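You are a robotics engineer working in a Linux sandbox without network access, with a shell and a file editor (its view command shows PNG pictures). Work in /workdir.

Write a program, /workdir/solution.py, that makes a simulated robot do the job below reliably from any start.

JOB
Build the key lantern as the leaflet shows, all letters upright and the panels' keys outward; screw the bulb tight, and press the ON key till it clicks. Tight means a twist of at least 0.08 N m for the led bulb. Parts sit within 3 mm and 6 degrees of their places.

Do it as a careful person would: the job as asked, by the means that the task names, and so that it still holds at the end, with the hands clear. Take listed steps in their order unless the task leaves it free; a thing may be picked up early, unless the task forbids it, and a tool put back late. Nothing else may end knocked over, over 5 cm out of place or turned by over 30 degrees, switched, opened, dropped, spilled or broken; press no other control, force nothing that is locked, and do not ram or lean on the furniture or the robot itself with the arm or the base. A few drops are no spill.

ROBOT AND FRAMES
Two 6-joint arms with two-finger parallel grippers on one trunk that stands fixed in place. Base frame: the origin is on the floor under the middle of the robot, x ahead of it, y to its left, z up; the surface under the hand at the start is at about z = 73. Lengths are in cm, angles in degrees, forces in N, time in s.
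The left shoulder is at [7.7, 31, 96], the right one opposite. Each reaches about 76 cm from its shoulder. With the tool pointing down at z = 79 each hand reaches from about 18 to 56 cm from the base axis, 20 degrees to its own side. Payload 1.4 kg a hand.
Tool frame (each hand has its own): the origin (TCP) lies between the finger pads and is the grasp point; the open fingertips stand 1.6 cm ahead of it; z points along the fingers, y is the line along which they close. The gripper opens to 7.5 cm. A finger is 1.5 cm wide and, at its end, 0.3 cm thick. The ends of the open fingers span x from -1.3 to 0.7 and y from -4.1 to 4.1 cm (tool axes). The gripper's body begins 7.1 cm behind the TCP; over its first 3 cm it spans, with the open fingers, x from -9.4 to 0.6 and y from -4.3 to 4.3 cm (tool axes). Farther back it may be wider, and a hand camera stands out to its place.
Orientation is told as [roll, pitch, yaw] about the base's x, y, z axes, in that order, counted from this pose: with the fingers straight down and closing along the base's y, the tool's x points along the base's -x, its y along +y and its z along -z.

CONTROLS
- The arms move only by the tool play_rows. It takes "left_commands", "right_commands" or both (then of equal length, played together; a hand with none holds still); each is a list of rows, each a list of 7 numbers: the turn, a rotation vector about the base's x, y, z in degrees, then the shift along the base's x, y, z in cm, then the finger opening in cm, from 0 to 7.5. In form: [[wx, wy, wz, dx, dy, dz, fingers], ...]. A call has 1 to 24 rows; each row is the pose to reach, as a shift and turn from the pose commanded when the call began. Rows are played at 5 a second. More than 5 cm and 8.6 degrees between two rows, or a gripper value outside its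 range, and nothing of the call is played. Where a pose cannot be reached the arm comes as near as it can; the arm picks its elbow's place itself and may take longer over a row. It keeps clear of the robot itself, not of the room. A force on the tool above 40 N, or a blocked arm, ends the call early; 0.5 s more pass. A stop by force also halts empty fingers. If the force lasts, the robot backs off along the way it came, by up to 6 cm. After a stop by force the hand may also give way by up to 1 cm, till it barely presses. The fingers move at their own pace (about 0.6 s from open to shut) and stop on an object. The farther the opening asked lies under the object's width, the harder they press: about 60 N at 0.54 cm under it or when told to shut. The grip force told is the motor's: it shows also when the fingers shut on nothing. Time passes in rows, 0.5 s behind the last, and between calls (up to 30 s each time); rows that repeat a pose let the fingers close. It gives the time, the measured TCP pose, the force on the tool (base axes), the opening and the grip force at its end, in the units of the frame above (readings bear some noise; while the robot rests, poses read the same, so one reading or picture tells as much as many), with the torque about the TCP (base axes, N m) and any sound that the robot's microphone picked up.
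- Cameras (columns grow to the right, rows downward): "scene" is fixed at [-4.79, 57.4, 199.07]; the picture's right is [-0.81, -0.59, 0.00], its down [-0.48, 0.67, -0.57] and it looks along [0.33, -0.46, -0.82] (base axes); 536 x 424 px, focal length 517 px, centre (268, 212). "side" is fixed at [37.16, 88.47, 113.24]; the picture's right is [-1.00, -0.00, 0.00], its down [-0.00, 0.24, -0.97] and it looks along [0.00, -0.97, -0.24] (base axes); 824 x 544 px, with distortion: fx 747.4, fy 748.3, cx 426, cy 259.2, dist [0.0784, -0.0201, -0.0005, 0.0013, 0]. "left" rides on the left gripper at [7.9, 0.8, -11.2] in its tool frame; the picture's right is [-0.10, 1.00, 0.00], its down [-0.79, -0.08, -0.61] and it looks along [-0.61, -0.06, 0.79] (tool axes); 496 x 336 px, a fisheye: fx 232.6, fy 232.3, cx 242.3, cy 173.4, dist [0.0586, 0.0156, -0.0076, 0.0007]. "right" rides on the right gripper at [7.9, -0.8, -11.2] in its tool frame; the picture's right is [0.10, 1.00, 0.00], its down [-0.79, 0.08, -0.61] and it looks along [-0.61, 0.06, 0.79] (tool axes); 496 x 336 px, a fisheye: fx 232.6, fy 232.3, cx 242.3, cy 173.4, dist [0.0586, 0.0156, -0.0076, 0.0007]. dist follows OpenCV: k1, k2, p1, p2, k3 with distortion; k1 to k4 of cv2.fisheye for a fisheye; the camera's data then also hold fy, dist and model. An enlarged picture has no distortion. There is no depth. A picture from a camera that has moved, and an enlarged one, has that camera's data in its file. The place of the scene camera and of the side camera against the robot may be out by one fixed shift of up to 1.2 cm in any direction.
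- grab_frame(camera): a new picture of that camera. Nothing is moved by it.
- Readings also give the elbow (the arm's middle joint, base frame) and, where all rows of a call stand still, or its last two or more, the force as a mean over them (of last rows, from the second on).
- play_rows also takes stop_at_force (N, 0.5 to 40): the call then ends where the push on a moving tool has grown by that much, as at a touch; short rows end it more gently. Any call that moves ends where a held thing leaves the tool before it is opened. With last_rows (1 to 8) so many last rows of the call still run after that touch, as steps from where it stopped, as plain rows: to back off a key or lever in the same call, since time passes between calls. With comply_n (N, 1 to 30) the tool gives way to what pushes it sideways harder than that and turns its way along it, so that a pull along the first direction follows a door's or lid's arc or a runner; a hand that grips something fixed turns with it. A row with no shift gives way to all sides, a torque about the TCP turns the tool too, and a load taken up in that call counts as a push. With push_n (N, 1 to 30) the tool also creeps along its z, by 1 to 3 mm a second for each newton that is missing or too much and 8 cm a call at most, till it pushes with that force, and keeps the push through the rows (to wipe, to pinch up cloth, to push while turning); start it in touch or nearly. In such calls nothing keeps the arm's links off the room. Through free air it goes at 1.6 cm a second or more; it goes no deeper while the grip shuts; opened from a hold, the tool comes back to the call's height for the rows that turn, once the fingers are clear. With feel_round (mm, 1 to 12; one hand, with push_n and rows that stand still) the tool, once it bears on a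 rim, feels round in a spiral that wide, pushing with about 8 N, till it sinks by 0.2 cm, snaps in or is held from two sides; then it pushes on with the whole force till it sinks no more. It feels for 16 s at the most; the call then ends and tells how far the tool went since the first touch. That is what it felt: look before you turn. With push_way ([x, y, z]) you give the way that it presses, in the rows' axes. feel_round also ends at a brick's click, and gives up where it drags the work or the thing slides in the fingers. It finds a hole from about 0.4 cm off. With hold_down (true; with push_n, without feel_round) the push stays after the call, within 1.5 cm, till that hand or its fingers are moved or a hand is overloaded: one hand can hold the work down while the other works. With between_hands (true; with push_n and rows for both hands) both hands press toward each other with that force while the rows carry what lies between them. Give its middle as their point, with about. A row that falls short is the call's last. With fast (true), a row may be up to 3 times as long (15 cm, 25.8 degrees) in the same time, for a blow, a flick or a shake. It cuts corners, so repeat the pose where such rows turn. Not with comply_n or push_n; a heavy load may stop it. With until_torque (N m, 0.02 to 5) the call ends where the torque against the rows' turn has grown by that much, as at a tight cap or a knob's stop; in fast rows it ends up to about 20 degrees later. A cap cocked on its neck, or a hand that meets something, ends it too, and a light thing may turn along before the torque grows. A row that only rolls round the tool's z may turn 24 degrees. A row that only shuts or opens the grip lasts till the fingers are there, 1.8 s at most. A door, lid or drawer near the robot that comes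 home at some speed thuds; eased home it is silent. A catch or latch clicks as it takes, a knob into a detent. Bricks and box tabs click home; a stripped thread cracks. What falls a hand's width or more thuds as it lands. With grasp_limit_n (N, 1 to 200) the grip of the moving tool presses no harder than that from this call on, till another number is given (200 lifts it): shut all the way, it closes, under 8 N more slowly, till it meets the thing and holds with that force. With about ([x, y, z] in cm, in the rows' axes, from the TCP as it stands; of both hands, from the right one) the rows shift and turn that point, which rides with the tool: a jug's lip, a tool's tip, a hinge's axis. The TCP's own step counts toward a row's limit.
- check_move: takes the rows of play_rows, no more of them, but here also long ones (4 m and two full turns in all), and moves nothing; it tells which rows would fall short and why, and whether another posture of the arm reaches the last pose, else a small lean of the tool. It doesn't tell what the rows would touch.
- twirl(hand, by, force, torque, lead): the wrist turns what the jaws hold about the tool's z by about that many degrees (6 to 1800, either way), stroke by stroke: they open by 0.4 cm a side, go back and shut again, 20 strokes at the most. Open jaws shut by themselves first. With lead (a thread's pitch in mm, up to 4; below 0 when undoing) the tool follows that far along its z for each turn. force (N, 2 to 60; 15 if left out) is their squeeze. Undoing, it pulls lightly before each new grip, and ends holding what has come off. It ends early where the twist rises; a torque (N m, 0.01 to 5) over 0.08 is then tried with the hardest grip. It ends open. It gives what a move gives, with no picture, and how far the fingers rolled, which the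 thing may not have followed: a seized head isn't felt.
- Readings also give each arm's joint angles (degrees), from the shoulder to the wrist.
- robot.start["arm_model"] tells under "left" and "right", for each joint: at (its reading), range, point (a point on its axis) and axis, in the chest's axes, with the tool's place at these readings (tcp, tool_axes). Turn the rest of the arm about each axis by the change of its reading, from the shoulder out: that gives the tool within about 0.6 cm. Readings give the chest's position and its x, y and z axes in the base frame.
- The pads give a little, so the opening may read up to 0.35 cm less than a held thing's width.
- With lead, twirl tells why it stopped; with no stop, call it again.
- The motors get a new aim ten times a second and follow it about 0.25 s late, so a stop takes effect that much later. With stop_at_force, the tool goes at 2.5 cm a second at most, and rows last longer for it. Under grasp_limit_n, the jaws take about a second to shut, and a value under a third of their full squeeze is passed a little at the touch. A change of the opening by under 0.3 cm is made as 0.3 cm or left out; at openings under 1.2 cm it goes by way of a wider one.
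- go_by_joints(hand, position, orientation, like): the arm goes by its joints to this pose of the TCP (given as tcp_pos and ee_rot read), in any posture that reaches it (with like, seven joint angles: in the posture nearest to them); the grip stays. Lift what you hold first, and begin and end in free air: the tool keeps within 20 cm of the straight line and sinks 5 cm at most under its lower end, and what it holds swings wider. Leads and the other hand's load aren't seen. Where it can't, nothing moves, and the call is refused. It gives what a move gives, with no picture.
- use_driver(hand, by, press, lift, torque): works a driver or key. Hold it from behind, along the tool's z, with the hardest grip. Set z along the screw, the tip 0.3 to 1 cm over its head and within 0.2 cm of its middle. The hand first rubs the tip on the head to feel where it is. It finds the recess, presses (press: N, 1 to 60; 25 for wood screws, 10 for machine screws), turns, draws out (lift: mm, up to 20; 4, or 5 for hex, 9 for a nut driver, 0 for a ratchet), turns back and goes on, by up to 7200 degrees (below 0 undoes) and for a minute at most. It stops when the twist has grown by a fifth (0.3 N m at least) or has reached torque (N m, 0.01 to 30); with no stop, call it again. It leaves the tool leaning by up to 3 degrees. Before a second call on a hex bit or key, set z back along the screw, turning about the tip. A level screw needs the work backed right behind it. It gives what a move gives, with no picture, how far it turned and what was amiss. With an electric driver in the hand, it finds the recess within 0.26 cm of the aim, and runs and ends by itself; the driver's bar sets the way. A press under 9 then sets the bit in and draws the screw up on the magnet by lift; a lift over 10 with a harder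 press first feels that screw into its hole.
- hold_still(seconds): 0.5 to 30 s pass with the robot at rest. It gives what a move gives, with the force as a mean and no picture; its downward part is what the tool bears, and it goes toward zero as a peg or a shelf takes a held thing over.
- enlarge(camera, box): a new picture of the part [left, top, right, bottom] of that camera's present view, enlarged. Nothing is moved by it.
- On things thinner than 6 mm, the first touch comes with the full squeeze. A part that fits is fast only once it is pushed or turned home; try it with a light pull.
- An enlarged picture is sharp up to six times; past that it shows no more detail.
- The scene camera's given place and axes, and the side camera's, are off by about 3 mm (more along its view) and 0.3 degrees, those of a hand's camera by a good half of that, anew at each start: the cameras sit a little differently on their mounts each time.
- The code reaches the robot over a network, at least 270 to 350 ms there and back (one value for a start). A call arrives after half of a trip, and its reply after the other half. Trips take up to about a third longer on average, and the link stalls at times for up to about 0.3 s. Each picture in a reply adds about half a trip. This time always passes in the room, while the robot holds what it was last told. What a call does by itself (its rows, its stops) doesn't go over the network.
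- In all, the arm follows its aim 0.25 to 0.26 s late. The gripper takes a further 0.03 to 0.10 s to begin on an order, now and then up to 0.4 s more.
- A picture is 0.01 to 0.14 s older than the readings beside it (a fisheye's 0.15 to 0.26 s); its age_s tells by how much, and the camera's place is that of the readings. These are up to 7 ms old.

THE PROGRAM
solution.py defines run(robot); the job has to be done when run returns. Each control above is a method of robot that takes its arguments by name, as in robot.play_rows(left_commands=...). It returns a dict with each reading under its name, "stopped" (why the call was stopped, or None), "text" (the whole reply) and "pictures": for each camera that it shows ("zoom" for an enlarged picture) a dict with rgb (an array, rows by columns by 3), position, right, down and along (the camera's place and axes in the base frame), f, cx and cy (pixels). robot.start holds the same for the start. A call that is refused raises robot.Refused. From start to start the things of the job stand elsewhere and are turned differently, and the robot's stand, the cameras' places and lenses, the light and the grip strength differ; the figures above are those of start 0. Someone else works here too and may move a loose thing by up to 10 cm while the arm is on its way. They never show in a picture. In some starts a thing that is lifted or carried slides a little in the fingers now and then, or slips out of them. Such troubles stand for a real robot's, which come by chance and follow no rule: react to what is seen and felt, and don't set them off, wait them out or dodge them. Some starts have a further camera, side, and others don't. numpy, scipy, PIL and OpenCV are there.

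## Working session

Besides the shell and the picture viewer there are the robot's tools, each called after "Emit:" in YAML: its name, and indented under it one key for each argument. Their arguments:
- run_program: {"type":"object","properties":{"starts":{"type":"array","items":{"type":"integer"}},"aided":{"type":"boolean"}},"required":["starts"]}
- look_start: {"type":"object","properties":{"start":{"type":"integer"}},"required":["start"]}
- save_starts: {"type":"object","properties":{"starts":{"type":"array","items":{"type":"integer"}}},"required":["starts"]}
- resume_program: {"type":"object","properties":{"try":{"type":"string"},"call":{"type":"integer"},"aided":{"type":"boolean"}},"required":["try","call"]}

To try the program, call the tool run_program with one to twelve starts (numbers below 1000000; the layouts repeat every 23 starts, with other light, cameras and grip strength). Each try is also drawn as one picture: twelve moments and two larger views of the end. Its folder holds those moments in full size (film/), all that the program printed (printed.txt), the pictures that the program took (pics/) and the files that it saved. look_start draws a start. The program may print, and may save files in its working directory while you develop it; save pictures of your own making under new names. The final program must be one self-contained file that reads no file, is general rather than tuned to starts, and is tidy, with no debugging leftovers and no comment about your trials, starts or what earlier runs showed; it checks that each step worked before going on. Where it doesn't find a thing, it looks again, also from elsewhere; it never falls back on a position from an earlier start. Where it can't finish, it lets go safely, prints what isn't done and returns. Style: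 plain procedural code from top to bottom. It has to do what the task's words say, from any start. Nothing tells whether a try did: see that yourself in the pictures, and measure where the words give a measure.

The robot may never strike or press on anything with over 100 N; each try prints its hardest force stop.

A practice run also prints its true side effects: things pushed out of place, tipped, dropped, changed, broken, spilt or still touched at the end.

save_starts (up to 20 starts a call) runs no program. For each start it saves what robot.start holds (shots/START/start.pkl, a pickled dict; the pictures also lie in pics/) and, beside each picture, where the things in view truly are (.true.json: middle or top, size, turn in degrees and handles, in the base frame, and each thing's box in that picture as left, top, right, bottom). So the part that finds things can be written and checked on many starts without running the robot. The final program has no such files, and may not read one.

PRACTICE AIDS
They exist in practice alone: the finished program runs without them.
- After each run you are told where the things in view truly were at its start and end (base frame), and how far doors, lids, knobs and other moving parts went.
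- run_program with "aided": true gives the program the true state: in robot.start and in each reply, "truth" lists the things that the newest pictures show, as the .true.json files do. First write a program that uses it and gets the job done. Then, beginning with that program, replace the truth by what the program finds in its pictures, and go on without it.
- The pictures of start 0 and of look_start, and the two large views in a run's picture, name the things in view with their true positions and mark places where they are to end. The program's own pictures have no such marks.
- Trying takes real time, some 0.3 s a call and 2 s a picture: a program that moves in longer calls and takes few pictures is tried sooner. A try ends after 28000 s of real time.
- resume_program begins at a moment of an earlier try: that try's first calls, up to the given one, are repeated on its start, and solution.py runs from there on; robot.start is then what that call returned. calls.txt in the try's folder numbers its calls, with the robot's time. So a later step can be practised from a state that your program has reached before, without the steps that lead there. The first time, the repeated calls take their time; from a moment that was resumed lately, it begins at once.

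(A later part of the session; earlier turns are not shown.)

```bash
cd /workdir; cat src/90*
```

```text
# ---------------------------------------------------------------- taking and putting

# For each part: the height over its seat at which it first meets something, the height under which it is
# surely guided, and the force that pushes it home.
FITS = {"keycap": (0.5, 0.25, 2), "bulb": (0.5, 0.25, 2), "tube": (0.8, 0.4, 5), "post": (2.0, 1.55, 6),
        "panel": (12.35, 10.8, 3), "frame": (1.15, 0.6, 6), "roof": (0.7, 0.35, 3)}
THREAD, PITCH = 0.9, 0.3  # how far the bulb screws down, and how far in one turn


def glance(hand, name):
    """Measures a thing that stands still, and those round it, from where the hand is. Returns the quality."""
    view = photograph(hand, middle_of(name), size_of(name) + 3)
    review(view, name)
    return refit(view, name, 0.4, 0.05)


def gripping(hand, name):
    width = GRIPS[kind(name)].width
    return max(width - 0.5, 0.2) < world.arms[hand].width < width + 0.3


def check_hold(hand, name):
    """Measures how a thing sits in the fingers, where it may slide. Tells whether it and the plinth were made out."""
    if not gripping(hand, name):
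        raise Trouble(f"the {name} is not in the fingers")
    view = photograph(hand, (middle_of(name) + where(name)[:3, 3]) / 2, size_of(name) + 5)
    quality = refit(view, name, (0.2, 0.8, 0.3), (0.08, 0.01, 0.08), where(hand))
    return "plinth" in review(view) and quality > 0.45


def foot_of(name):
    """Points round the lowest part of a thing."""
    points = carry(where(name), skin(np.array(SHAPES[name]["bounds"]) + (0, 0, 0, 0.1, 0.1, 0.1, 0)))
    return points[points[:, 2] < points[:, 2].min() + 1.5]


def foot_doubt(name):
    """How unsure the place of a thing's foot over the plinth is, and the level direction in which it is surest."""
    moves = (adjoint(shift(*-foot_of(name).mean(0))) @ (sensitivity(name) - sensitivity("plinth")))[3:5]
    doubts, ways = np.linalg.eigh(moves @ world.covariance @ moves.T)
    return np.sqrt(doubts[1]), np.r_[ways[:, 0], 0]


def second_look(hand, name):
    """Measures from the side, with the other hand's camera, how a thing that hangs over the plinth sits in the fingers."""
    other, found = OTHER[hand], True
    angle, length = (8, 0.1) if name == "bulb" else ((1, 5, 2), (0.4, 0.05, 0.4))
    loosen(name, angle, length, where(hand))
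    check_hold(hand, name)
    for look in range(3):
        doubt, way = foot_doubt(name)
        report("doubt", name, None, [doubt, *way[:2]])
        if look and doubt < 0.1 or not found:
            break
        target = (middle_of(name) + foot_of(name).mean(0)) / 2
        try:
            go_and_view(other, target, 19 + size_of(name), np.outer((1, -1), way) + (0, 0, 0.7), foot_of(name))
        except Trouble:
            break
        view = photograph(other, target, 7 + size_of(name))
        found, before = "plinth" in review(view), snapshot()
        swings = where(hand) @ shift(z=0.5) @ turn(y=range(-45, 46, 15)) @ shift(z=-0.5) @ world.poses[name]
        quality, evidence = match(view, [name])
        near = snapshot() if quality > 0.5 else before
        restore(before)
        result = recognise(view, name, swings, angle, length, hand)
        report("swings", name, view, [quality, evidence, *result])
        if result[0] < 0.55 or result[1] < 1.1 * evidence + 1.5:
            restore(near)
        report("second", name, view, [*(world.poses[name] @ inverse(before[0][name]))[:3, 3], *turn_of(world.poses[name] @ inverse(before[0][name]))])
    park(other)
    if not found:
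        raise Trouble("the plinth is not as it was")


def tool_for(name, pose):
    """The tool's pose that has a held thing at a pose."""
    return pose @ inverse(world.poses[name])


def go_to(hand, tool, opening=None):
    joints, margin = reach(hand, tool)
    if margin < 0:
        raise Trouble(f"the {hand} arm cannot reach")
    park(OTHER[hand])
    travel(hand, joints, opening)


def close_on(name, plan, force):
    """Closes the fingers on a thing, which turns into line with them."""
    hand = plan.hand
    fingers(hand, 0, force)
    off = inverse(where(name) @ plan.held) @ where(hand)
    report("closed", name, None, [world.arms[hand].width, *off[:3, 3], *turn_of(off)])
    if not gripping(hand, name):
        fingers(hand, plan.opening)
        lift(hand, RISES[kind(name)][0])
        raise Trouble(f"the fingers missed the {name}")
    world.notes["origin"] = world.parents[name], world.poses[name]
    held = plan.held @ shift(off[0, 3], 0, off[2, 3]) @ turn(y=turn_of(off)[1])
    assume(name, hand, inverse(held), (0.7, 2, 1.5), (0.15, 0.05, 0.15), where(hand))


def grip(name, plan, force):
    """Comes down over a thing as planned and grips it."""
    hand, above = plan.hand, RISES[kind(name)][0]
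    go_to(hand, shift(z=above) @ where(name) @ plan.tool, plan.opening)
    for height in (0.6 * above, 0):
        before, shown = where(name), in_sight(hand, carry(where(name), skin(SHAPES[name]["bounds"])), skip=[name]).mean() > 0.4
        if glance(hand, name) < 0.5 and shown or name != "bulb" and norm(turn_of(inverse(before) @ where(name))[:2 + (name != "tube")]) > 8:
            raise Trouble(f"the {name} is not as it was")
        settle(hand, shift(z=height) @ where(name) @ plan.tool)
    close_on(name, plan, force)


def take(name, plan):
    """Grips a thing as planned and lifts it, out of its seat if it is in one."""
    above, rise = RISES[kind(name)]
    if world.parents[name] == "plinth":
        above = max(above, rise - misfit(name, SEATS[kind(name)][0])[2, 3])
    grip(name, plan, GRIPS[kind(name)].force)
    lift(plan.hand, above)
    check_hold(plan.hand, name)


def let_go(hand, name, parent, pose, angle, length):
    """Opens the fingers and lifts the hand off a thing, which settles into about a pose on a parent."""
    grips = GRIPS[kind(name)]
    fingers(hand, grips.width + 2 * grips.gaps[-1])
    assume(name, parent, pose, angle, length)
    lift(hand, RISES[kind(name)][0])


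def lower(hand, name, pose):
    """Brings a held thing down until it stands at a pose."""
    go_to(hand, tool_for(name, shift(z=RISES[kind(name)][0]) @ pose))
    check_hold(hand, name)
    settle(hand, tool_for(name, shift(z=0.7) @ pose))
    straight(hand, tool_for(name, shift(z=-0.15) @ pose), 0.3)


def put_down(hand, name, pose, settled, parent=None):
    """Sets a held thing down and looks how it has come to rest."""
    lower(hand, name, where(parent) @ pose)
    let_go(hand, name, parent, settled, (0.1, 0.1, 2) if name == "plinth" else 4, (0.3, 0.3, 0.05))
    examine(name)


def regrip(hand, name, held):
    """Stands a panel on the table, lets the loosened fingers turn to another grip while they steady it, and lifts it."""
    poses, turning = stopovers(name, hand, held[None])[0], between(inverse(world.poses[name]), held, np.linspace(0, 1, 4))
    costs = settings(name, hand, poses, turning, RISES["panel"][0], obstacles(None, [name])).sum(1)
    if not np.isfinite(costs).any():
        raise Trouble(f"no place to change the grip on the {name}")
    pose = poses[costs.argmin()]
    report("regrip", name, None, [*pose[:3, 3], yaw_of(pose), costs.min(), *tilt_of(turning[[0, -1]] @ DOWN)])
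    lower(hand, name, pose)
    fingers(hand, 1.3)
    assume(name, None, shift(*where(name)[:2, 3], pose[2, 3]) @ turn(z=yaw_of(where(name))), 1, 0.2)
    straight(hand, where(name) @ held)
    close_on(name, SimpleNamespace(hand=hand, held=held, opening=2), GRIPS["panel"].force)
    lift(hand, RISES["panel"][0])
    check_hold(hand, name)


def misfit(name, seat):
    """A thing's pose against a seat, in the plinth's axes about the seat."""
    centre = shift(*seat[:3, 3])
    return inverse(where("plinth") @ centre) @ where(name) @ inverse(seat) @ centre


def offsets(name, seat):
    """How far the lowest points of a thing lie from their places in a seat, in the plinth's axes."""
    points = skin(SHAPES[name]["bounds"])
    points = points[carry(seat, points)[:, 2] < carry(seat, points)[:, 2].min() + 0.1]
    return carry(inverse(where("plinth")) @ where(name), points) - carry(seat, points)


def seat_of(name, seats):
    """The seat that a thing sits in, if any."""
    for seat in seats if known(name) and world.parents[name] == "plinth" else ():
        off, angles = offsets(name, seat), turn_of(misfit(name, seat))
        if name in ("bulb", "tube"):
            off, angles = misfit(name, seat)[None, :3, 3], tilt_of(misfit(name, seat))
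            off[:, 2] -= np.clip(off[:, 2], -THREAD * (name == "bulb"), 0)
        if norm(off.mean(0)[:2]) < 0.45 and np.abs(off[:, 2]).max() < 0.33 and norm(angles) < 5 + 10 * (name == "bulb"):
            return seat
    return None


def note(tag, name, seat):
    m = offsets(name, seat)
    report(tag, name, None, [*m.mean(0)[:2], m[:, 2].max(), *turn_of(misfit(name, seat))])


def bear(hand, name, seat, heights, down, aside=(0, 0)):
    """Leads a held thing through heights over its seat, while it pushes down and aside. Returns the height it has."""
    poses = where("plinth") @ shift(z=heights) @ seat
    path, margin = reach(hand, tool_for(name, poses))
    if margin.min() < 0:
        raise Trouble(f"the {hand} arm cannot reach")
    forces = np.c_[np.broadcast_to(aside, (len(path), 2)), -np.broadcast_to(down, len(path))] @ where("plinth")[:3, :3].T
    pushes = [give(hand, path[-1], force, poses[-1][:3, 3]) for force in forces]
    play(hand, aims_for(hand, path) + bearing(hand, path[-1]) + pushes)
    if not gripping(hand, name):
        raise Trouble(f"the {name} is not in the fingers")
    return offsets(name, seat)[:, 2].max()


def enter(hand, name, seat, stray):
    """Brings a held thing from above into the mouth of its seat, aiming a little astray. Tells whether it got in."""
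    first, guided, _ = FITS[kind(name)]
    aim = shift(*random.normal(size=2) * stray) @ seat
    for height in (0.8, 0.5):
        if not check_hold(hand, name) and not stray:
            return False
        settle(hand, tool_for(name, where("plinth") @ shift(z=first + height) @ aim), 0.12)
    note("hover", name, seat)
    heights = np.r_[np.linspace(first + 0.35, guided - 0.2, 5 + int(4 * (first - guided))), np.full(3, guided - 0.2)]
    height = bear(hand, name, aim, heights, np.r_[np.zeros(len(heights) - 4), 0.3, 0.7, 1, 1])
    note("landed", name, seat)
    for tries in range(3):
        renew_slack(hand, np.full(6, 6))
        check_hold(hand, name)
        off = offsets(name, seat)
        note("seen", name, seat)
        if height < guided - 0.2 or off[:, 2].max() < guided:
            return norm(off[:, :2], axis=1).max() < 0.8
        if tries == 2 or height > guided + 1.1 or name == "bulb":
            return False
        nudges = np.outer((0.4, 0.7, 1, 1.3, 1.6, 1.8, 1, 0, 0), -unit(off.mean(0)[:2]))
        height = bear(hand, name, seat, np.full(len(nudges), guided - 0.2), 1.0, nudges)
        note("nudged", name, seat)


def sink(hand, name, seat):
    """Pushes a held thing down its seat, rocking it where it sticks. Tells whether it got home."""
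    force, height, sticking = FITS[kind(name)][2], offsets(name, seat)[:, 2].max(), 0
    while sticking < 3:
        goal, turns = max(height - 2.8, 0), np.linspace(0, 4 * np.pi, 17)
        if sticking:
            height = bear(hand, name, seat, np.full(17, goal), force, 1.2 * np.sin(turns / 4)[:, None] * np.c_[np.cos(turns), np.sin(turns)])
        else:
            heights = np.r_[np.linspace(height, goal, 2 + int(1.5 * height - 1.5 * goal)), np.full(4 * (goal == 0), goal)]
            height = bear(hand, name, seat, heights, np.where(heights > 0, 0.7, force))
        note("sunk", name, seat)
        if goal == 0 and height < 0.3:
            bear(hand, name, seat, np.zeros(2), (force / 2, 0))
            return height > -0.55
        sticking = sticking + 1 if height > goal + 1 or goal == 0 else 0
    return False


def insert(hand, name, seat):
    """Lowers a held thing into a seat, pushes it home and lets go."""
    top = shift(z=RISES[kind(name)][1]) @ seat
    go_to(hand, tool_for(name, where("plinth") @ top))
    for attempt in range(6):
        if attempt % 2 or attempt == 0 and name in PANELS or name == "bulb":
            second_look(hand, name)
        try:
            if enter(hand, name, seat, 0.03 * attempt) and sink(hand, name, seat):
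                return let_go(hand, name, "plinth", seat, 0.7, 0.08)
        finally:
            if name in children(hand) and gripping(hand, name):
                lift(hand, max(RISES[kind(name)][1] - offsets(name, seat)[:, 2].min(), 0))
    raise Trouble(f"the {name} does not go into its place")


def deliver(hand, name, seats, direct):
    """Takes a held thing into the easiest of some seats, or to a stopover on the way there."""
    held, goals, scene = inverse(world.poses[name])[None], where("plinth") @ seats, obstacles(None, [name])
    costs = finishings(name, hand, goals, held, scene)[:, 0] + (0 if direct else np.inf)
    report("onward", name, None, costs.min().round())
    for _ in range((costs.min() > 60 and name not in PANELS) * (1 + 3 * np.isinf(costs.min()))):
        poses, settled, (totals,) = detours(name, goals, scene, [(hand, held, 0)])
        if totals.min(initial=np.inf) < costs.min():
            report("stopover", name, None, [*poses[totals.argmin(), :3, 3], totals.min()])
            return put_down(hand, name, poses[totals.argmin()], settled[totals.argmin()])
    if not np.isfinite(costs.min()):
        raise Trouble(f"the {hand} hand finds no place for the {name}")
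    if name in PANELS:
        changes = regrips(name, hand, goals, scene)[int(held[0, 1, 1] > 0), costs.argmin()]
        if np.isclose(changes.min(), costs.min()):
            regrip(hand, name, GRIPS["panel"].poses[changes.argmin()])
    insert(hand, name, seats[costs.argmin()])


def move(name, seats, direct=True):
    """Moves a thing once: into a seat, or to a stopover on the way there. Returns the hand that did it."""
    if world.parents[name] not in HANDS:
        take(name, plan_pick(name, where("plinth") @ seats, direct))
    hand = world.parents[name]
    deliver(hand, name, seats, direct)
    return hand


def put_back(hand, name):
    """Sets a held thing down where it was taken."""
    parent, pose = world.notes["origin"]
    put_down(hand, name, pose, pose, parent)


# ---------------------------------------------------------------- the snap and the screw

def press_key():
    """Grips the ON key from above where the arm is stiffest, and presses it harder and harder until it clicks."""
    tools, scene, options = where("keycap") @ PRESSES, obstacles(None, ["keycap"]), []
    for hand in HANDS:
        for held, joints, cost in zip(PRESSES, reach(hand, tools)[0], efforts(hand, tools, 2.5, 3.15, scene)):
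            sag = give(hand, joints, np.array([0, 0, 1]), middle_of("keycap"))
            options.append(SimpleNamespace(cost=cost + 5 * sag ** 2 @ STIFFNESS, hand=hand, tool=held, held=held, opening=3.15))
    plan = min(options, key=lambda option: option.cost)
    report("press", None, None, (plan.hand, round(plan.cost), round(tilt_of(plan.tool @ DOWN))))
    grip("keycap", plan, 200)
    world.notes["heard"] = ""
    turns, seat = np.linspace(0, 4 * np.pi, 13), inverse(where("plinth")) @ where("keycap")
    for force in (12, 18, 23, 27, 0, 15, 22, 28):
        bear(plan.hand, "keycap", seat, np.zeros(13), np.r_[np.linspace(max(force - 6, 0), force, 4), np.full(9, force)],
             1.5 * np.sin(turns / 4)[:, None] * np.c_[np.cos(turns), np.sin(turns)])
        clicked = "snap" in world.notes["heard"] or "click" in world.notes["heard"]
        report("pressed", None, None, (force, clicked, world.notes["reply"][plan.hand + "_force"], world.notes["reply"]["stopped"]))
        if clicked:
            break
    bear(plan.hand, "keycap", seat, np.zeros(4), (force / 2, force / 4, 0, 0))
    let_go(plan.hand, "keycap", "plinth", seat @ shift(z=-0.05), 0.7, 0.1)
    glance(plan.hand, "keycap")
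    note("pressed", "keycap", SEATS["keycap"][0])
    if not clicked:
        raise Trouble("the ON key has not clicked")


def turning_tools(height, angles):
    """Upright grips on the bulb, turned clockwise by some angles and down its thread."""
    return where("plinth") @ SEATS["bulb"][0] @ shift(z=height - PITCH * (angles - angles[0]) / 360) @ turn(z=-angles) @ DOWN @ shift(z=-0.3)


def longest_stroke():
    """The hand that can turn the bulb farthest in one go, and the angles of that stroke."""
    angles, scene, strokes = np.arange(0, 720, 8), obstacles(None, ["bulb"]), []
    for hand in HANDS:
        tools = np.concatenate([turning_tools(-THREAD, angles[[index]]) for index in range(len(angles))])
        easy = efforts(hand, tools, 4, 5.2, scene) < 25
        strokes += [(hand, angles[first:first + np.argmin(np.r_[easy[first:first + 24], False])]) for first in range(45)]
    hand, angles = max(strokes, key=lambda stroke: len(stroke[1]))
    if len(angles) < 6:
        raise Trouble("no hand can turn the bulb")
    return hand, angles


def twist(hand, height, angles):
    """Turns the gripped bulb. Returns the torque at the end, or infinity where a torque stopped the turn."""
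    path = reach(hand, turning_tools(height, angles))[0]
    aims = aims_for(hand, np.r_[path[1:], path[-1:], path[-1:]]) + give(hand, path[-1], np.array([0, 0, -2]), where(hand)[:3, 3])
    return np.inf if play(hand, aims, until_torque=0.25) else world.notes["reply"][f"{hand}_torque"][2]


def screw_bulb():
    """Screws the bulb down stroke by stroke, until it is low and resists a further turn."""
    hand, angles = longest_stroke()
    go_to(hand, turning_tools(3.5, angles)[0], 5.2)
    heights = []
    for _ in range(2500 // (angles[-1] - angles[0])):
        loosen("plinth", (0, 0, 1), (0.1, 0.1, 0))
        loosen("bulb", 0.2, (0.03, 0.03, 0.15))
        if glance(hand, "bulb") < 0.5 or seat_of("bulb", SEATS["bulb"]) is None:
            raise Trouble("the bulb is not in its socket")
        heights.append(misfit("bulb", SEATS["bulb"][0])[2, 3])
        if len(heights) * (angles[-1] - angles[0]) > 900 and heights[-1] > -0.15:
            break
        settle(hand, turning_tools(heights[-1], angles)[0])
        fingers(hand, 0, 16)
        if not gripping(hand, "bulb"):
            break
        torque = twist(hand, heights[-1], angles[:-1])
        got = np.interp(yaw_of(turning_tools(0, angles)[0] @ inverse(where(hand))) % 360, (0, 300, 360), (0, 300, 0)) + angles[0]
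        further = twist(hand, heights[-1] - PITCH * (got - angles[0]) / 360, got + np.array([0, 4, 8, 10])) if torque > 0.12 else 0
        report("stroke", "bulb", None, [heights[-1], got - angles[0], torque, further])
        fingers(hand, 5.2)
        back = angles[angles <= got][::-1]
        drive(hand, reach(hand, shift(z=0.3) @ np.concatenate([turning_tools(heights[-1], back[[index]]) for index in range(len(back))]))[0])
        if further > 0.17 and heights[-1] - PITCH * (got - angles[0]) / 360 < 0.3 - THREAD:
            lift(hand, 4)
            return
    fingers(hand, 5.2)
    lift(hand, 4)
    raise Trouble("the bulb is not tight")
```

```bash
cd /workdir; cat src/95*; cat dev/main.py; cat dev/lib.py | head -120
```

```text
# ---------------------------------------------------------------- the job

FASTENINGS = {"keycap": press_key, "bulb": screw_bulb}


def clear_off(name):
    """Sets aside the loose things that lean on a thing."""
    scene = scene_of([(where(name), bounds) for bounds in SHAPES[name]["bounds"]])
    for other in LOOSE:
        if other != name and known(other) and world.parents[other] is None and 3 < tilt_of(where(other)) % 90 < 87:
            points = carry(where(other), skin(SHAPES[other]["bounds"]))
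            points = points[points[:, 2] > ground(points, name) + 0.5]
            if other != "bulb" and clearance(points, 0.0, scene) < 0.3:
                report("leans", other, None, name)
                move(other, SEATS[other], direct=False)


def recover(name, afresh):
    """After a mishap: looks for what a hand has lost, maybe puts a loose thing back, and looks anew at the step's things."""
    for hand in HANDS:
        for held in children(hand):
            if not gripping(hand, held):
                assume(held, *world.notes["origin"], 2, 0.2)
                examine(held)
            elif held in LOOSE and afresh:
                put_back(hand, held)
    for thing in {"plinth", name}:
        if world.parents.get(thing) not in HANDS:
            examine(thing)


def persist(step, name, *arguments):
    """Tries a step until it has worked, and recovers from each mishap."""
    patience, mishaps = 10, 0
    while True:
        try:
            if mishaps:
                patience -= 3
                recover(name, mishaps % 2 == 0)
                patience += 2
            return step(name, *arguments)
        except Trouble:
            report("TROUBLE", name, None, str(sys.exc_info()[1]))
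            if patience < 3:
                raise
            mishaps += 1


def place_plinth(name):
    """Moves the plinth to where the arms reach all its seats, unless it stands so already."""
    for _ in range(3):
        if world.parents[name] not in HANDS:
            world.notes["site"] = building_site()
            if np.allclose(world.notes["site"], where(name)):
                return
            clear_off(name)
            take(name, plan_pick(name, world.notes["site"][None]))
        site = world.notes["site"]
        put_down(world.parents[name], name, site, site)
        if norm(where(name)[:2, 3] - site[:2, 3]) < 1.5 and abs(yaw_of(inverse(site) @ where(name))) < 8:
            return


def install(name, seats):
    """Brings a part into one of some seats by as many moves as it takes, and fastens it."""
    for _ in range(6):
        seat = seat_of(name, seats)
        if seat is not None:
            assume(name, "plinth", seat if name not in FASTENINGS else world.poses[name], 0.4, 0.05)
            FASTENINGS.get(name, lambda: None)()
            world.placed[name] = seat
            report("DONE", name)
            return
        if world.parents[name] not in HANDS:
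            clear_off(name)
        hand = move(name, seats)
        if world.parents[name] == "plinth" and (glance(hand, name) < 0.5 or seat_of(name, seats) is None):
            examine(name)
        note("left", name, min(seats, key=lambda seat: np.abs(offsets(name, seat)).max()))
    raise Trouble(f"the {name} does not stay in its place")


def build():
    fill_racks()
    find([*STANDING, *LOOSE])
    for name in ("plinth", *LOOSE):
        examine(name)
    read_posts()
    read_panels()
    report("SURVEYED")
    persist(place_plinth, "plinth")
    report("DONE", "plinth")
    assemble()


def assemble():
    for names in (["keycap"], ["bulb"], ["tube"], POSTS, PANELS, ["frame"], ["roof"]):
        seats = SEATS[kind(names[0])]
        if len(names) > 1:
            allowed = seats_allowed(names)
            for row, name in enumerate(names):
                allowed[row] &= [name not in world.placed or np.allclose(seat, world.placed[name]) for seat in seats]
            order = least_pairing(direct_costs(names, where("plinth")[None])[0], allowed)[0]
        for row, name in enumerate(names):
            if name not in world.placed:
                persist(install, name, seats[[order[row]]] if len(names) > 1 else seats)


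def run(robot):
    wake_up(robot)
    try:
        build()
    except Trouble as trouble:
        missing = [name for name in (*LOOSE, *POSTS, *PANELS) if name not in world.placed]
        print(f"Stopped: {trouble}. Not done: {', '.join(missing)}.")
    for hand in HANDS:
        try:
            for name in children(hand):
                if gripping(hand, name):
                    put_back(hand, name)
            park(hand)
        except Trouble as trouble:
            print(f"The {hand} hand is not clear: {trouble}.")
import sys,os; sys.path.insert(0,'/workdir/dev')
import lib
from lib import *
import traceback
def run(robot):
    resumed=begin(robot); t=time.process_time()
    try:
        if not resumed: build()
        else:
            if os.path.exists('/workdir/site'): persist(place_plinth,'plinth')
            assemble()
    except Trouble as e: print(e)
    except Exception: print(traceback.format_exc()[-400:])
    try:
        for h in HANDS: park(h)
    except Exception: print('no park')
    print('cpu',round(time.process_time()-t),'placed',len(world.placed))
"""Loads the program's parts into this module, with drawing helpers for development."""
import glob as _glob, os, sys, time, pickle, json
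from PIL import Image
for _f in sorted(_glob.glob(os.environ.get('SRC','/workdir/src')+'/*.py')): exec(compile(open(_f).read(),_f,'exec'),globals())
np.set_printoptions(precision=2,suppress=True,linewidth=220)
def overlay(view,names=None,k=1.5):
    im=cv2.resize(view['rgb'],None,fx=k,fy=k,interpolation=cv2.INTER_CUBIC)
    for n in names or things():
        P,D,_=edge_samples(view,n)
        if not len(P): continue
        at,no,_=imaged(view,in_camera(view,n),P,D); off,sure=nearest_edges(view,at,no,3)
        for u,nn,o,s in zip(at,no,off,sure):
            t=nn[::-1]*(1,-1)*1.5
            cv2.line(im,tuple(int(v) for v in ((u-t)*k-.5)*16),tuple(int(v) for v in ((u+t)*k-.5)*16),(0,255,0) if s>.4 and abs(o)<1.5 else (0,80,255),1,cv2.LINE_AA,4)
    return im
def sheet(ims,cols=3,path='/workdir/m.png',labels=None):
    h=max(m.shape[0] for m in ims); w=max(m.shape[1] for m in ims); W=np.zeros((h*((len(ims)+cols-1)//cols),w*min(cols,len(ims)),3),np.uint8)
    for i,m in enumerate(ims):
        W[i//cols*h:i//cols*h+m.shape[0],i%cols*w:i%cols*w+m.shape[1]]=m
        if labels: cv2.putText(W,str(labels[i]),(i%cols*w+3,i//cols*h+14),0,.5,(0,255,255),1,cv2.LINE_AA)
    Image.fromarray(W).save(path)
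def remake(v):
    return {**v,'image':cv2.GaussianBlur(8*np.sqrt(v['rgb'].astype(np.float32)+4),(0,0),1.0),'maps':{}}
def slim(v): return {k:x for k,x in v.items() if k not in('image','maps','colours')}
def state():
    import copy
    arms={h:{k:(v if k!='lens' else {**v,'rgb':np.broadcast_to(np.uint8(0),v['rgb'].shape[:2]+(0,))}) for k,v in vars(a).items()} for h,a in world.arms.items()}
    return copy.deepcopy((snapshot(),arms,world.placed,{k:v for k,v in world.notes.items() if k!='reply'}))
def set_state(s):
    import copy
    s=copy.deepcopy(s)
    if np.shape(s[0][2]['left'])==(3,6):
        k=np.r_[0:18,21:39,42:SIZE]; C=np.zeros((SIZE,SIZE)); C[np.ix_(k,k)]=s[0][3]; s=((s[0][0],s[0][1],{h:np.r_[e.ravel(),0,0,0] for h,e in s[0][2].items()},C),*s[1:])
    restore(s[0]); world.arms={h:SimpleNamespace(**a) for h,a in s[1].items()}; world.placed=s[2]; world.notes=s[3]
TRUE={'plinth':'plinth','post board':'post board','panel board':'panel board','keycap':'keycap','bulb':'bulb','tube':'tube','frame':'frame','roof':'roof'}
def layout_truth(s):
    th=[]
    for s2 in (s%23,s%23+23):
        for f in _glob.glob(f'/workdir/shots/{s2}/pics/*.true.json'):
            for t in json.load(open(f))['things']:
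                if not any(u['name']==t['name'] and norm(np.subtract(u['centre'],t['centre']))<2 for u in th): th.append(t)
    return th
MID={'plinth':(0,-1.6,-.5),'post board':(0,0,.6),'panel board':(0,0,1.0),'keycap':(0,0,.68),'frame':(0,0,.6),'roof':(0,0,.85),'tube':(0,0,0),'bulb':(0,0,-1.1),'post':(0,0,5.15),'panel':(0,-.5,5.5)}
def mid(n): return carry(where(n),[MID.get(n) or MID[n.split()[0]]])[0]
def true_pose(n,t): return shift(*t['centre'])@turn(z=t['yaw'])@shift(*-np.array(MID.get(n) or MID[n.split()[0]]))
LOG=[]
def report(tag,name=None,view=None,info=None):
    """development log: every call of report() is stripped from the final program"""
    r=world.notes.get('reply',{}); LOG.append((f'{tag} {name}',slim(view) if view else None,state(),info,r.get('t'),r.get('truth')))
    with open('log.txt','a') as f: print('%3d c%s t=%.0f'%(len(LOG)-1,world.notes.get('calls'),r.get('t',0)),tag,name or '',np.array(info) if isinstance(info,list) and info and isinstance(info[0],float) else info if info is not None else '',file=f)
    with open('log.stream','ab') as f: pickle.dump(LOG[-1],f)
    LOG[-1]=None
def read_log(run):
    out=[]
    with open(f'/workdir/runs/{run}/log.stream','rb') as f:
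        while True:
            try: out.append(pickle.load(f))
            except Exception: return out
class Counted:
    """the robot, counting calls as calls.txt does"""
    def __init__(s,r,n=0): s.__dict__.update(r=r,n=n,start=r.start,Refused=r.Refused)
    def __getattr__(s,k):
        def f(**a):
            s.n+=1; world.notes['calls']=s.n; r=getattr(s.r,k)(**a)
            with open('texts.txt','a') as o: print(s.n,k,{x:y for x,y in a.items() if 'commands' not in x},[len(y) for x,y in a.items() if 'commands' in x],' | '.join(l for l in r.get('text','').split('\n') if not any(w in l for w in('joint angles','elbow','chest','truth')))[:900],file=o)
            return r
        return f
def begin(robot):
    """wakes up, or takes the state of an earlier run (resume.txt: 'run logindex') when resumed"""
    if robot.start['t']<0.5: wake_up(Counted(robot)); return False
    for line in open('/workdir/resume.txt'):
        run,i=line.split()
        if run.split('start')[1]==os.getcwd().split('start')[1].split('_')[0]: break
    e=read_log(run)[int(i)]; set_state(e[2]); world.notes.setdefault("heard",""); world.notes["red"]=PANELS[1:3]; world.robot=Counted(robot,world.notes['calls']); world.notes['reply']=robot.start
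    return True
```

```bash
cd /workdir; ls runs | tail -12; for s in 151 152 153; do echo == $s; grep -E "TROUBLE|DONE|SURVEY|plan|stopover|leans" runs/036_start$s/log.txt | cut -c1-170 | head -50; done; cat dev/r8.py dev/r9.py dev/top2.py dev/w.py
```

```text
035_start145
035_start146
035_start147
035_start148
036_start149
036_start150
036_start151
036_start152
036_start153
036_start154
036_start155
036_start156
== 151
 33 c61 t=116 SURVEYED  
 35 c61 t=116 plan plinth ('right', 4, 2, 0)
 42 c83 t=163 DONE plinth 
 43 c83 t=163 plan keycap ('right', 72, 49, 9)
 67 c127 t=240 DONE keycap 
 68 c127 t=240 TROUBLE bulb no way to bring the bulb to its place
 71 c134 t=258 TROUBLE bulb no way to bring the bulb to its place
 74 c140 t=273 TROUBLE bulb no way to bring the bulb to its place
 77 c146 t=289 TROUBLE bulb no way to bring the bulb to its place
 80 c152 t=305 TROUBLE bulb no way to bring the bulb to its place
 83 c158 t=321 TROUBLE bulb no way to bring the bulb to its place
 86 c164 t=337 TROUBLE bulb no way to bring the bulb to its place
 89 c170 t=352 plan bulb ('left', 114, 40, 11)
 95 c184 t=375 stopover bulb [ 49.19   9.24  75.59 304.77]
 99 c194 t=394 plan bulb ('left', 22, 16, 42)
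120 c229 t=462 plan bulb ('right', 5, 3, 1)
124 c243 t=485 TROUBLE bulb the fingers missed the bulb
128 c250 t=496 plan bulb ('right', 6, 3, 3)
132 c263 t=519 TROUBLE bulb the fingers missed the bulb
== 152
 30 c57 t=102 SURVEYED  
 32 c57 t=102 plan plinth ('left', 9, 5, 20)
 39 c80 t=141 DONE plinth 
 40 c80 t=141 TROUBLE keycap no way to bring the keycap to its place
 43 c86 t=159 TROUBLE keycap no way to bring the keycap to its place
 46 c93 t=184 TROUBLE keycap no way to bring the keycap to its place
 49 c101 t=211 TROUBLE keycap no way to bring the keycap to its place
 52 c108 t=235 TROUBLE keycap no way to bring the keycap to its place
 55 c116 t=262 TROUBLE keycap no way to bring the keycap to its place
 58 c124 t=289 TROUBLE keycap no way to bring the keycap to its place
 61 c132 t=316 TROUBLE keycap no way to bring the keycap to its place
 64 c140 t=344 TROUBLE keycap no way to bring the keycap to its place
== 153
from lib import *
import lib
lib.report=lambda *a:None
def why(n):
    G=GRIPS[kind(n)]
    print(n,'at',where(n)[:3,3],'axis',where(n)[:3,2])
    for h in HANDS:
        T=where(n)@products(G.poses,G.leans); q,m=reach(h,T); q2,m2=reach(h,shift(z=RISES[kind(n)][0])@T); lik=(np.abs(T[:,2,1])<.56)&(T[:,2,2]<-.05); ok=(np.minimum(m,m2)>2)&lik
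        if not ok.any(): print(h,'unreachable',np.minimum(m,m2)[lik].max().round(),m[lik].max().round()); continue
        names=['room']+[x for x in things() if x!=n]; R=[]
        for o in names:
            sc=scene_of(ROOM if o=='room' else [(where(o),b) for b in SHAPES[o]['bounds']])
            c,rad=arm_balls(h,q[ok],G.width+2*G.gaps[-1]); R.append(clearance(c,rad*1.12,sc))
        R=np.array(R)
        for b in np.argsort(-R.min(0))[:3]: print(h,'n=%d best %.2f by %s tilt %.0f margin %.0f'%(ok.sum(),R.min(0)[b],names[R[:,b].argmin()],tilt_of(T[ok][b]@DOWN),np.minimum(m,m2)[ok][b]))
        print(h,'takings',np.sort(takings(n,h,obstacles(None,[n]))[0])[:6])
if __name__=='__main__':
  for a in sys.argv[1:]:
    r,i,n=a.split(':'); L=read_log(r); set_state(L[int(i)][2]); why(n)
    print('truth',[t for e in L[:int(i)+1] if e[5] for t in e[5] if n in t['name']][-1:])
from lib import *
import lib
lib.report=lambda *a:print('   ',a[0],a[1],a[3]) if len(a)>3 else 0
for a in sys.argv[1:]:
    r,i,n=a.split(':'); L=read_log(r); set_state(L[int(i)][2]); t=time.process_time()
    if n in('keycap',): lay_down(n); print(where(n)[:3,3])
    for k in range(3):
        try: plan_pick(n,where('plinth')@SEATS[kind(n)])
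        except Trouble as e: print(a,e)
    print(a,round(time.process_time()-t))
from lib import *
import lib
lib.report=lambda *a:None
def top(extra=(),k=6):
    im=np.full((100*k//1*0+60*k,130*k,3),230,np.uint8); px=lambda p:np.int32(np.c_[(60-p[:,1])*k,(80-p[:,0])*k])
    g=np.stack(np.meshgrid(np.arange(20,80,.5),np.arange(-70,60,.5),[73]),-1).reshape(-1,3); 
    for u in px(g[on_table(g,0)]): cv2.circle(im,tuple(map(int,u)),2,(255,255,200),-1)
    for n in things():
        for b in SHAPES[n]['bounds']: cv2.polylines(im,[cv2.convexHull(px(carry(where(n),skin([b]))))],True,(0,0,0),1)
    for P,c in extra:
        for u in px(P): cv2.circle(im,tuple(map(int,u)),2,c,-1)
    return im
if __name__=='__main__':
  ims=[]
  for a in sys.argv[1:]:
    r,i,n=a.split(':'); L=read_log(r); set_state(L[int(i)][2]); scene=obstacles(None,[n]); held=GRIPS[kind(n)].poses; ex=[]
    for h in HANDS:
        c,t,o=takings(n,h,scene); ok=np.flatnonzero(np.isfinite(c)); print(h,len(ok))
        if len(ok):
            ok=ok[np.argsort(c[ok])[:60]]; p,s=stopovers(n,h,held[ok]); e=settings(n,h,p,held[ok],5,scene).min(1); print(len(p),np.isfinite(e).sum(),np.sort(e)[:5])
            ex+=[(p[:,:3,3],(255,0,0)),(p[np.isfinite(e),:3,3],(0,160,0))]
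    ims.append(top(ex))
  sheet(ims,2)
from lib import *
# usage: w.py RUNPREFIX COLS SCALE start:idx ...
ims=[];lab=[];C={}
for a in sys.argv[4:]:
    s,ii=a.split(':'); r=f'{sys.argv[1]}_start{s}'; L=C.setdefault(r,None) or read_log(r); C[r]=L
    for i in ii.split(','):
        n,v,st=L[int(i)][:3]
        if v is None: continue
        set_state(st); k=float(sys.argv[3])
        ims.append(overlay(remake(v),k=k) if not os.environ.get('RAW') else cv2.resize(v['rgb'],None,fx=k,fy=k,interpolation=cv2.INTER_AREA)); lab.append(f'{s}:{i} {n}')
sheet(ims,int(sys.argv[2]),labels=lab)
```

```bash
cd /workdir/dev; python3 r8.py 036_start151:68:bulb 036_start152:40:keycap; python3 w.py 036 3 1.0 151:69,70 152:41,42,44,45; tail -25 ../runs/036_start153/texts.txt | cut -c1-330; sed -n 89,135p ../runs/036_start151/log.txt | cut -c1-150
```

```text
bulb at [41.05 32.14 74.73] axis [-0.95  0.12  0.3 ]
left n=332 best -0.05 by panel board tilt 11 margin 56
left n=332 best -0.05 by panel board tilt 43 margin 25
left n=332 best -0.10 by panel board tilt 21 margin 49
left takings [inf inf inf inf inf inf]
right n=27 best -1.72 by tube tilt 55 margin 3
right n=27 best -1.95 by panel 1 tilt 52 margin 2
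right n=27 best -2.60 by tube tilt 62 margin 16
right takings [inf inf inf inf inf inf]
truth [{'name': 'led bulb', 'centre': [41.5, 31.9, 74.4], 'size': [3.5, 3.5, 5.8], 'yaw': 37.0, 'tilt': 74, 'foot_top_z': [71.5, 77.2]}]
keycap at [ 58.91 -20.74  73.88] axis [ 0.99  0.15 -0.06]
left unreachable -73.0 -72.0
right unreachable -12.0 -11.0
truth [{'name': 'red keycap', 'centre': [59.3, -20.5, 73.9], 'size': [1.8, 1.8, 1.4], 'yaw': 96.0, 'tilt': 93, 'foot_top_z': [72.9, 74.8]}]
1 go_by_joints {'hand': 'left', 'position': [26.911497178617214, 45.636633986501394, 95.60240577520244], 'orientation': [0.008154875394830171, 0.3300907433623362, 0.5997659329831251]} [] t: 0.9 | left_tcp_pos: [26.91, 45.65, 95.6] | left_ee_rot: [0.1, 0.3, 0.6] | left_force: [-0.3, 0.2, 0.0] | left_torque: [0.01, -0.01, -0.03] |
2 go_by_joints {'hand': 'right', 'position': [26.016935853788162, -47.038501701382835, 99.15626265749098], 'orientation': [-0.35186118871560923, 0.09403195547846435, -0.1502367157859973]} [] t: 2.0 | left_tcp_pos: [26.91, 45.65, 95.6] | left_ee_rot: [0.1, 0.3, 0.6] | left_force: [0.0, 0.0, -0.6] | left_torque: [0.03, 0.01, 0.0] 
3 play_rows {} [9] t: 4.7 | left_tcp_pos: [21.4, 48.34, 100.15] | left_ee_rot: [-0.3, -12.7, 50.3] | left_force: [1.8, 1.7, 1.0] | left_torque: [0.01, 0.07, -0.04] | left_gripper_width: 7.5 | left_grip_force: 0.1 | right_tcp_pos: [26.0, -47.07, 99.15] | right_ee_rot: [-0.4, 0.1, -0.2] | right_force: [0.4, -0.7, 0.6] | right_torq
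4 play_rows {} [9] t: 7.3 | left_tcp_pos: [21.43, 48.34, 100.13] | left_ee_rot: [-0.4, -12.7, 50.6] | left_force: [1.2, 1.5, 0.8] | left_torque: [0.03, -0.01, -0.03] | left_gripper_width: 7.5 | left_grip_force: 0.1 | right_tcp_pos: [25.57, -18.09, 98.15] | right_ee_rot: [1.2, -4.7, 30.4] | right_force: [1.5, 1.1, 1.2] | right_to
5 grab_frame {'camera': 'right'} [] taken
6 enlarge {'camera': 'right', 'box': [121.56647406198378, 85.35374902604165, 263.19477156853014, 226.98204653258801]} [] 3.13 times; it has an f, cx and cy of its own
7 enlarge {'camera': 'right', 'box': [0.0, 0.0, 171.7316139143186, 171.7316139143186]} [] 1.00 times; it has an f, cx and cy of its own
8 enlarge {'camera': 'right', 'box': [230.32375464060934, 111.85803060640941, 381.3222961134019, 262.8565720792019]} [] 2.85 times; it has an f, cx and cy of its own
9 play_rows {} [7] t: 13.0 | left_tcp_pos: [21.41, 48.32, 100.11] | left_ee_rot: [-0.4, -12.7, 50.7] | left_force: [0.8, 1.0, 0.7] | left_torque: [0.03, 0.01, -0.03] | left_gripper_width: 7.5 | left_grip_force: 0.2 | right_tcp_pos: [27.99, -33.0, 98.01] | right_ee_rot: [0.6, 5.6, -9.0] | right_force: [-1.3, 0.4, -0.9] | right_to
10 grab_frame {'camera': 'right'} [] taken
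11 play_rows {} [8] t: 16.2 | left_tcp_pos: [21.39, 48.31, 100.1] | left_ee_rot: [-0.5, -12.7, 50.7] | left_force: [2.0, 0.6, 0.8] | left_torque: [0.02, -0.02, -0.04] | left_gripper_width: 7.5 | left_grip_force: 0.0 | right_tcp_pos: [51.81, -38.15, 97.06] | right_ee_rot: [1.1, -10.4, -10.2] | right_force: [-2.3, 0.1, -0.8] | rig
12 grab_frame {'camera': 'right'} [] taken
13 play_rows {} [10] t: 19.8 | left_tcp_pos: [21.4, 48.33, 100.07] | left_ee_rot: [-0.5, -12.7, 50.7] | left_force: [1.2, 1.1, 1.5] | left_torque: [0.0, 0.02, -0.02] | left_gripper_width: 7.5 | left_grip_force: 0.0 | right_tcp_pos: [49.52, -3.3, 98.74] | right_ee_rot: [1.1, -22.5, 34.7] | right_force: [0.3, 0.6, 2.0] | right_tor
14 grab_frame {'camera': 'right'} [] taken
15 play_rows {} [20] t: 25.8 | left_tcp_pos: [21.39, 48.32, 100.04] | left_ee_rot: [-0.4, -12.6, 50.7] | left_force: [-0.2, 0.3, 0.3] | left_torque: [-0.02, -0.01, 0.03] | left_gripper_width: 7.5 | left_grip_force: 0.0 | right_tcp_pos: [22.08, -44.61, 98.76] | right_ee_rot: [-0.5, -1.8, -49.7] | right_force: [-1.9, 0.8, -1.0] | 
16 go_by_joints {'hand': 'left', 'position': [21.37902009666407, 48.30053895056513, 100.0488385894379], 'orientation': [-0.44469799220982564, -12.598434949389997, 50.70492806549128]} [] t: 26.9 | left_tcp_pos: [21.39, 48.32, 100.04] | left_ee_rot: [-0.4, -12.6, 50.7] | left_force: [0.2, 0.5, -0.1] | left_torque: [0.03, -0.01, -0
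17 go_by_joints {'hand': 'right', 'position': [22.176711822607174, -44.68382436834425, 98.76593261600091], 'orientation': [-0.4327018945732051, -2.0335961490801764, -49.651911185721154]} [] t: 28.0 | left_tcp_pos: [21.39, 48.32, 100.04] | left_ee_rot: [-0.4, -12.6, 50.7] | left_force: [0.5, 0.4, -1.0] | left_torque: [0.02, -0.02
 88 c170 t=352 identify plinth [ 0.85 77.95  0.97]
 89 c170 t=352 plan bulb ('left', 114, 40, 11)
 90 c174 t=361 refit bulb [0.8  4.   5.53 5.89 5.6 ]
 91 c178 t=366 refit bulb [0.81 1.   7.02 6.42 6.1 ]
 92 c182 t=373 closed bulb [ 3.5  -0.05 -0.13 -0.09  0.11 -0.14  0.14]
 93 c184 t=375 refit bulb [0.75 1.   3.44 2.95 3.43]
 94 c184 t=375 onward bulb inf
 95 c184 t=375 stopover bulb [ 49.19   9.24  75.59 304.77]
 96 c186 t=382 refit bulb [0.81 4.   1.13 2.79 1.44]
 97 c194 t=394 identify bulb [0.84 7.1  1.  ]
 98 c194 t=394 left bulb [ 13.56 -13.53  -2.94 -69.36  22.47  18.46]
 99 c194 t=394 plan bulb ('left', 22, 16, 42)
100 c197 t=400 refit bulb [0.91 1.   4.97 4.56 4.26]
101 c199 t=402 refit bulb [0.9  1.   4.87 4.39 4.12]
102 c202 t=408 closed bulb [ 3.3  -0.16 -0.11  0.15  0.17 -0.37 -0.06]
103 c204 t=410 refit bulb [0.81 1.   2.96 2.5  2.27]
104 c204 t=410 onward bulb 6.0
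105 c207 t=418 refit bulb [0.83 4.   0.87 2.5  2.47]
106 c207 t=418 doubt bulb [ 0.63  0.44 -0.9 ]
107 c209 t=424 swings bulb [0.54 1.18 0.79 4.1  0.07]
108 c209 t=424 second bulb [ 0.17 -0.13 -0.2   3.62  0.93 -1.84]
109 c209 t=424 doubt bulb [ 0.09 -0.95 -0.31]
110 c211 t=429 refit bulb [0.76 4.   0.81 2.08 2.02]
111 c215 t=434 refit bulb [0.76 1.   2.4  2.1  1.74]
112 c218 t=439 hover bulb [ 0.14  0.06  0.99  0.22 -0.31  0.01]
113 c219 t=442 landed bulb [-0.18  0.09  0.02 -0.07  0.4  -0.12]
114 c220 t=442 refit bulb [0.81 1.   2.75 2.58 2.23]
115 c220 t=442 seen bulb [-0.02  0.03 -0.09 -0.18  0.38  0.13]
116 c221 t=444 sunk bulb [ 0.22  0.22 -0.42  0.61 -0.8  -0.16]
117 c225 t=450 refit bulb [ 0.66 12.    0.24  1.31  1.73]
118 c229 t=462 refit bulb [ 0.64  4.   -3.06  1.7   0.02]
119 c229 t=462 left bulb [-0.79  1.21 -2.26  5.62  2.3   0.37]
120 c229 t=462 plan bulb ('right', 5, 3, 1)
121 c232 t=467 refit bulb [ 0.72 12.    0.08  3.18  3.49]
122 c236 t=472 refit bulb [0.7  4.   3.24 3.29 3.28]
123 c241 t=481 closed bulb [ 0.   -0.21 -0.18 -0.03 -0.1  -0.31  0.2 ]
124 c243 t=485 TROUBLE bulb the fingers missed the bulb
125 c246 t=487 refit bulb [0.6  4.   1.02 2.23 1.05]
126 c248 t=490 identify plinth [ 0.68 41.74  0.97]
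127 c250 t=496 identify plinth [ 0.7  49.65  1.  ]
128 c250 t=496 plan bulb ('right', 6, 3, 3)
129 c253 t=503 refit bulb [0.62 1.   2.99 2.83 2.45]
130 c257 t=508 refit bulb [0.68 4.   2.18 2.97 2.38]
131 c261 t=515 closed bulb [0.   0.1  0.   0.08 0.02 0.25 0.01]
132 c263 t=519 TROUBLE bulb the fingers missed the bulb
```

View /workdir/m.png

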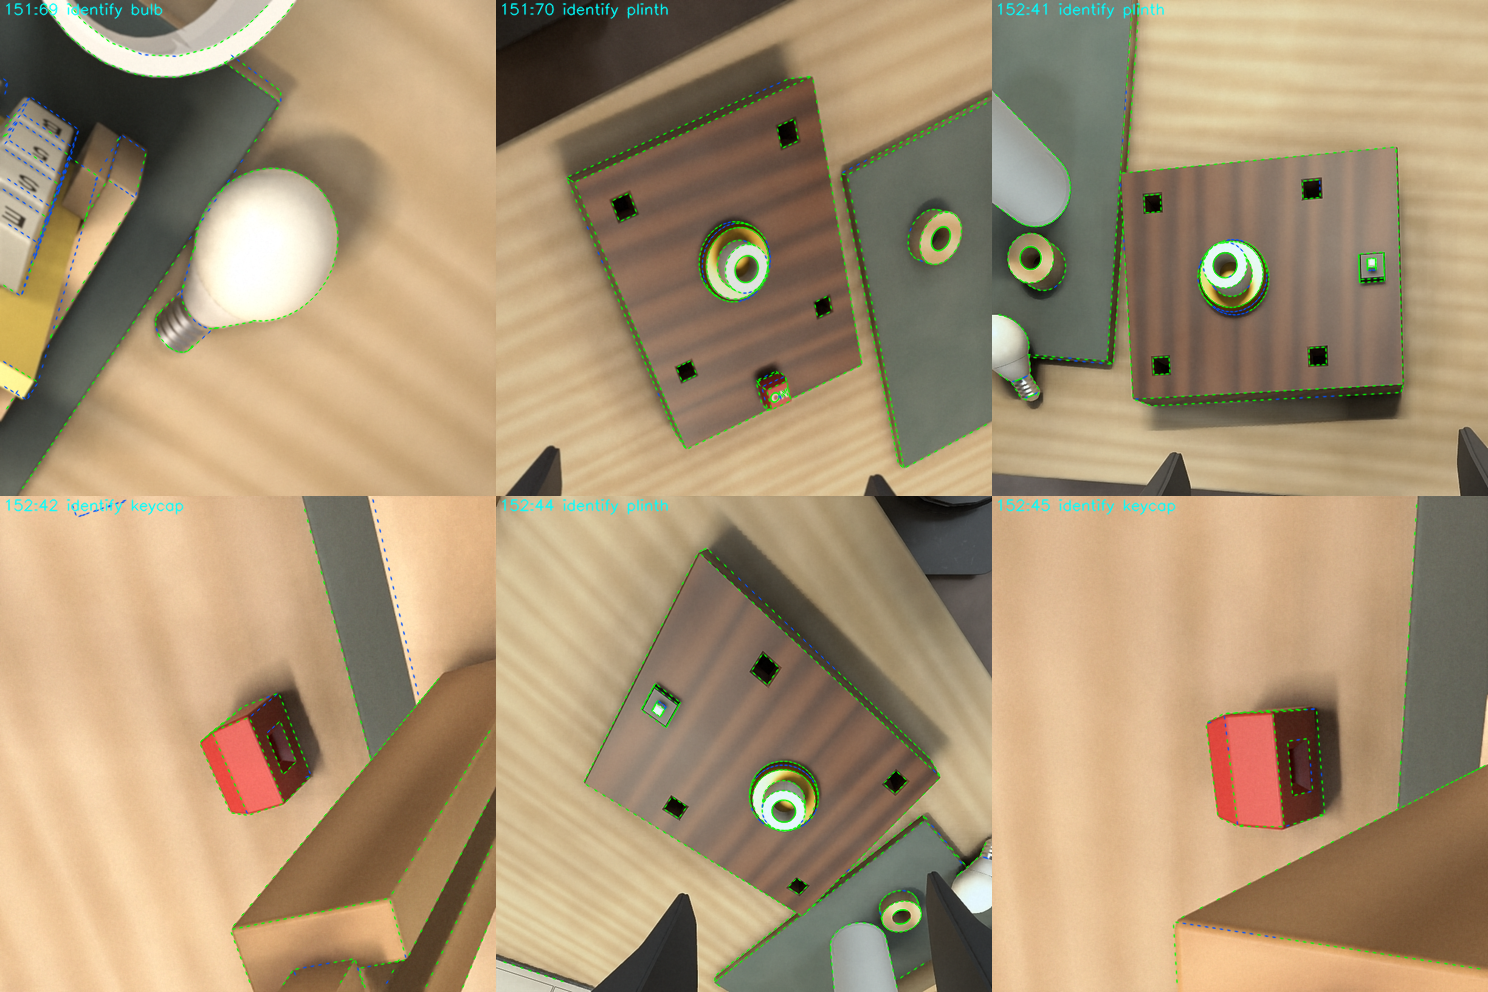

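```bash
cd /workdir/dev; python3 w.py 036 4 0.8 151:105,107,110,111,114,117,118,121; sed -n 15p ../runs/036_start153/texts.txt | cut -c1-1200; cat t.py; python3 t.py 036_start151 218 226 left | cut -c1-250
```

```text
15 play_rows {} [20] t: 25.8 | left_tcp_pos: [21.39, 48.32, 100.04] | left_ee_rot: [-0.4, -12.6, 50.7] | left_force: [-0.2, 0.3, 0.3] | left_torque: [-0.02, -0.01, 0.03] | left_gripper_width: 7.5 | left_grip_force: 0.0 | right_tcp_pos: [22.08, -44.61, 98.76] | right_ee_rot: [-0.5, -1.8, -49.7] | right_force: [-1.9, 0.8, -1.0] | right_torque: [-0.02, -0.02, 0.01] | right_gripper_width: 7.5 | right_grip_force: 0.2 | right joints allow a turn about the tool's z of: [120.0, -130.0] | stops so far: 1 | stopped in row 20 (right hand): the arm was blocked; the commanded pose is now the measured one
import sys,re
# t.py RUN from to hand : compact call texts
run,a,b=sys.argv[1],int(sys.argv[2]),int(sys.argv[3]); h=sys.argv[4] if len(sys.argv)>4 else None
for l in open(f'/workdir/runs/{run}/texts.txt'):
    n=int(l.split()[0])
    if a<=n<=b:
        parts=l.strip().split(' | ')
        if 'enlarge' in parts[0] or 'grab_frame' in parts[0]: print(n,'pic'); continue
        o={'left':'right_','right':'left_'}.get(h,'zzz')
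        print(' '.join(p.replace(f'{h}_','') for p in parts if not p.startswith(o)).replace('play_rows ','').replace(', ',' ').replace('gripper_width','w').replace('grip_force','gf').replace('tcp_pos','p').replace('ee_rot','r')[:260])
218 {} [2] t: 438.9 p: [37.63 -4.33 83.91] r: [8.1 28.3 -144.8] force: [-0.8 0.2 -1.0] torque: [0.0 0.0 -0.05] w: 3.28 gf: 22.7 left joints allow a turn about the tool's z of: [30.0 -210.0]
219 {} [9] t: 441.6 p: [37.55 -4.58 82.83] r: [8.8 28.1 -144.6] force: [-0.5 -0.1 2.9] torque: [-0.01 0.06 -0.01] w: 3.28 gf: 22.2 left joints allow a turn about the tool's z of: [30.0 -210.0]
220 pic
221 {} [6] t: 444.5 p: [37.44 -4.42 82.45] r: [7.3 28.4 -145.7] force: [-1.1 2.8 1.9] mean force: [-1.17 2.8 1.48] torque: [-0.02 0.01 0.01] w: 3.28 gf: 22.5 left joints allow a turn about the tool's z of: [30.0 -210.0]
222 {} [2] t: 445.8 p: [37.74 -4.74 83.21] r: [9.6 28.3 -144.4] force: [1.5 -2.5 -1.0] torque: [0.01 0.06 0.01] w: 3.28 gf: 22.4 left joints allow a turn about the tool's z of: [30.0 -210.0]
223 {'grasp_limit_n': 200} [4] t: 447.5 p: [37.82 -4.93 83.21] r: [10.2 28.2 -144.1] force: [0.7 -0.1 -0.4] mean force: [0.09 -0.14 -0.13] torque: [-0.01 0.0 -0.01] w: 4.48 gf: 0.1 left joints allow a turn about the tool's z of: [30.0 -210.0]
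224 {} [6] t: 449.6 p: [37.81 -4.81 87.09] r: [10.3 28.2 -144.1] force: [-0.1 0.0 -2.1] torque: [-0.02 -0.03 -0.02] w: 4.48 gf: 0.1 left joints allow a turn about the tool's z of: [30.0 -210.0]
225 pic
226 {} [24] t: 456.3 p: [25.89 47.59 99.19] r: [6.4 -13.1 23.3] force: [1.3 0.5 0.7] torque: [0.02 0.01 -0.05] w: 4.48 gf: 0.0 left joints allow a turn about the tool's z of: [110.0 -140.0]
```

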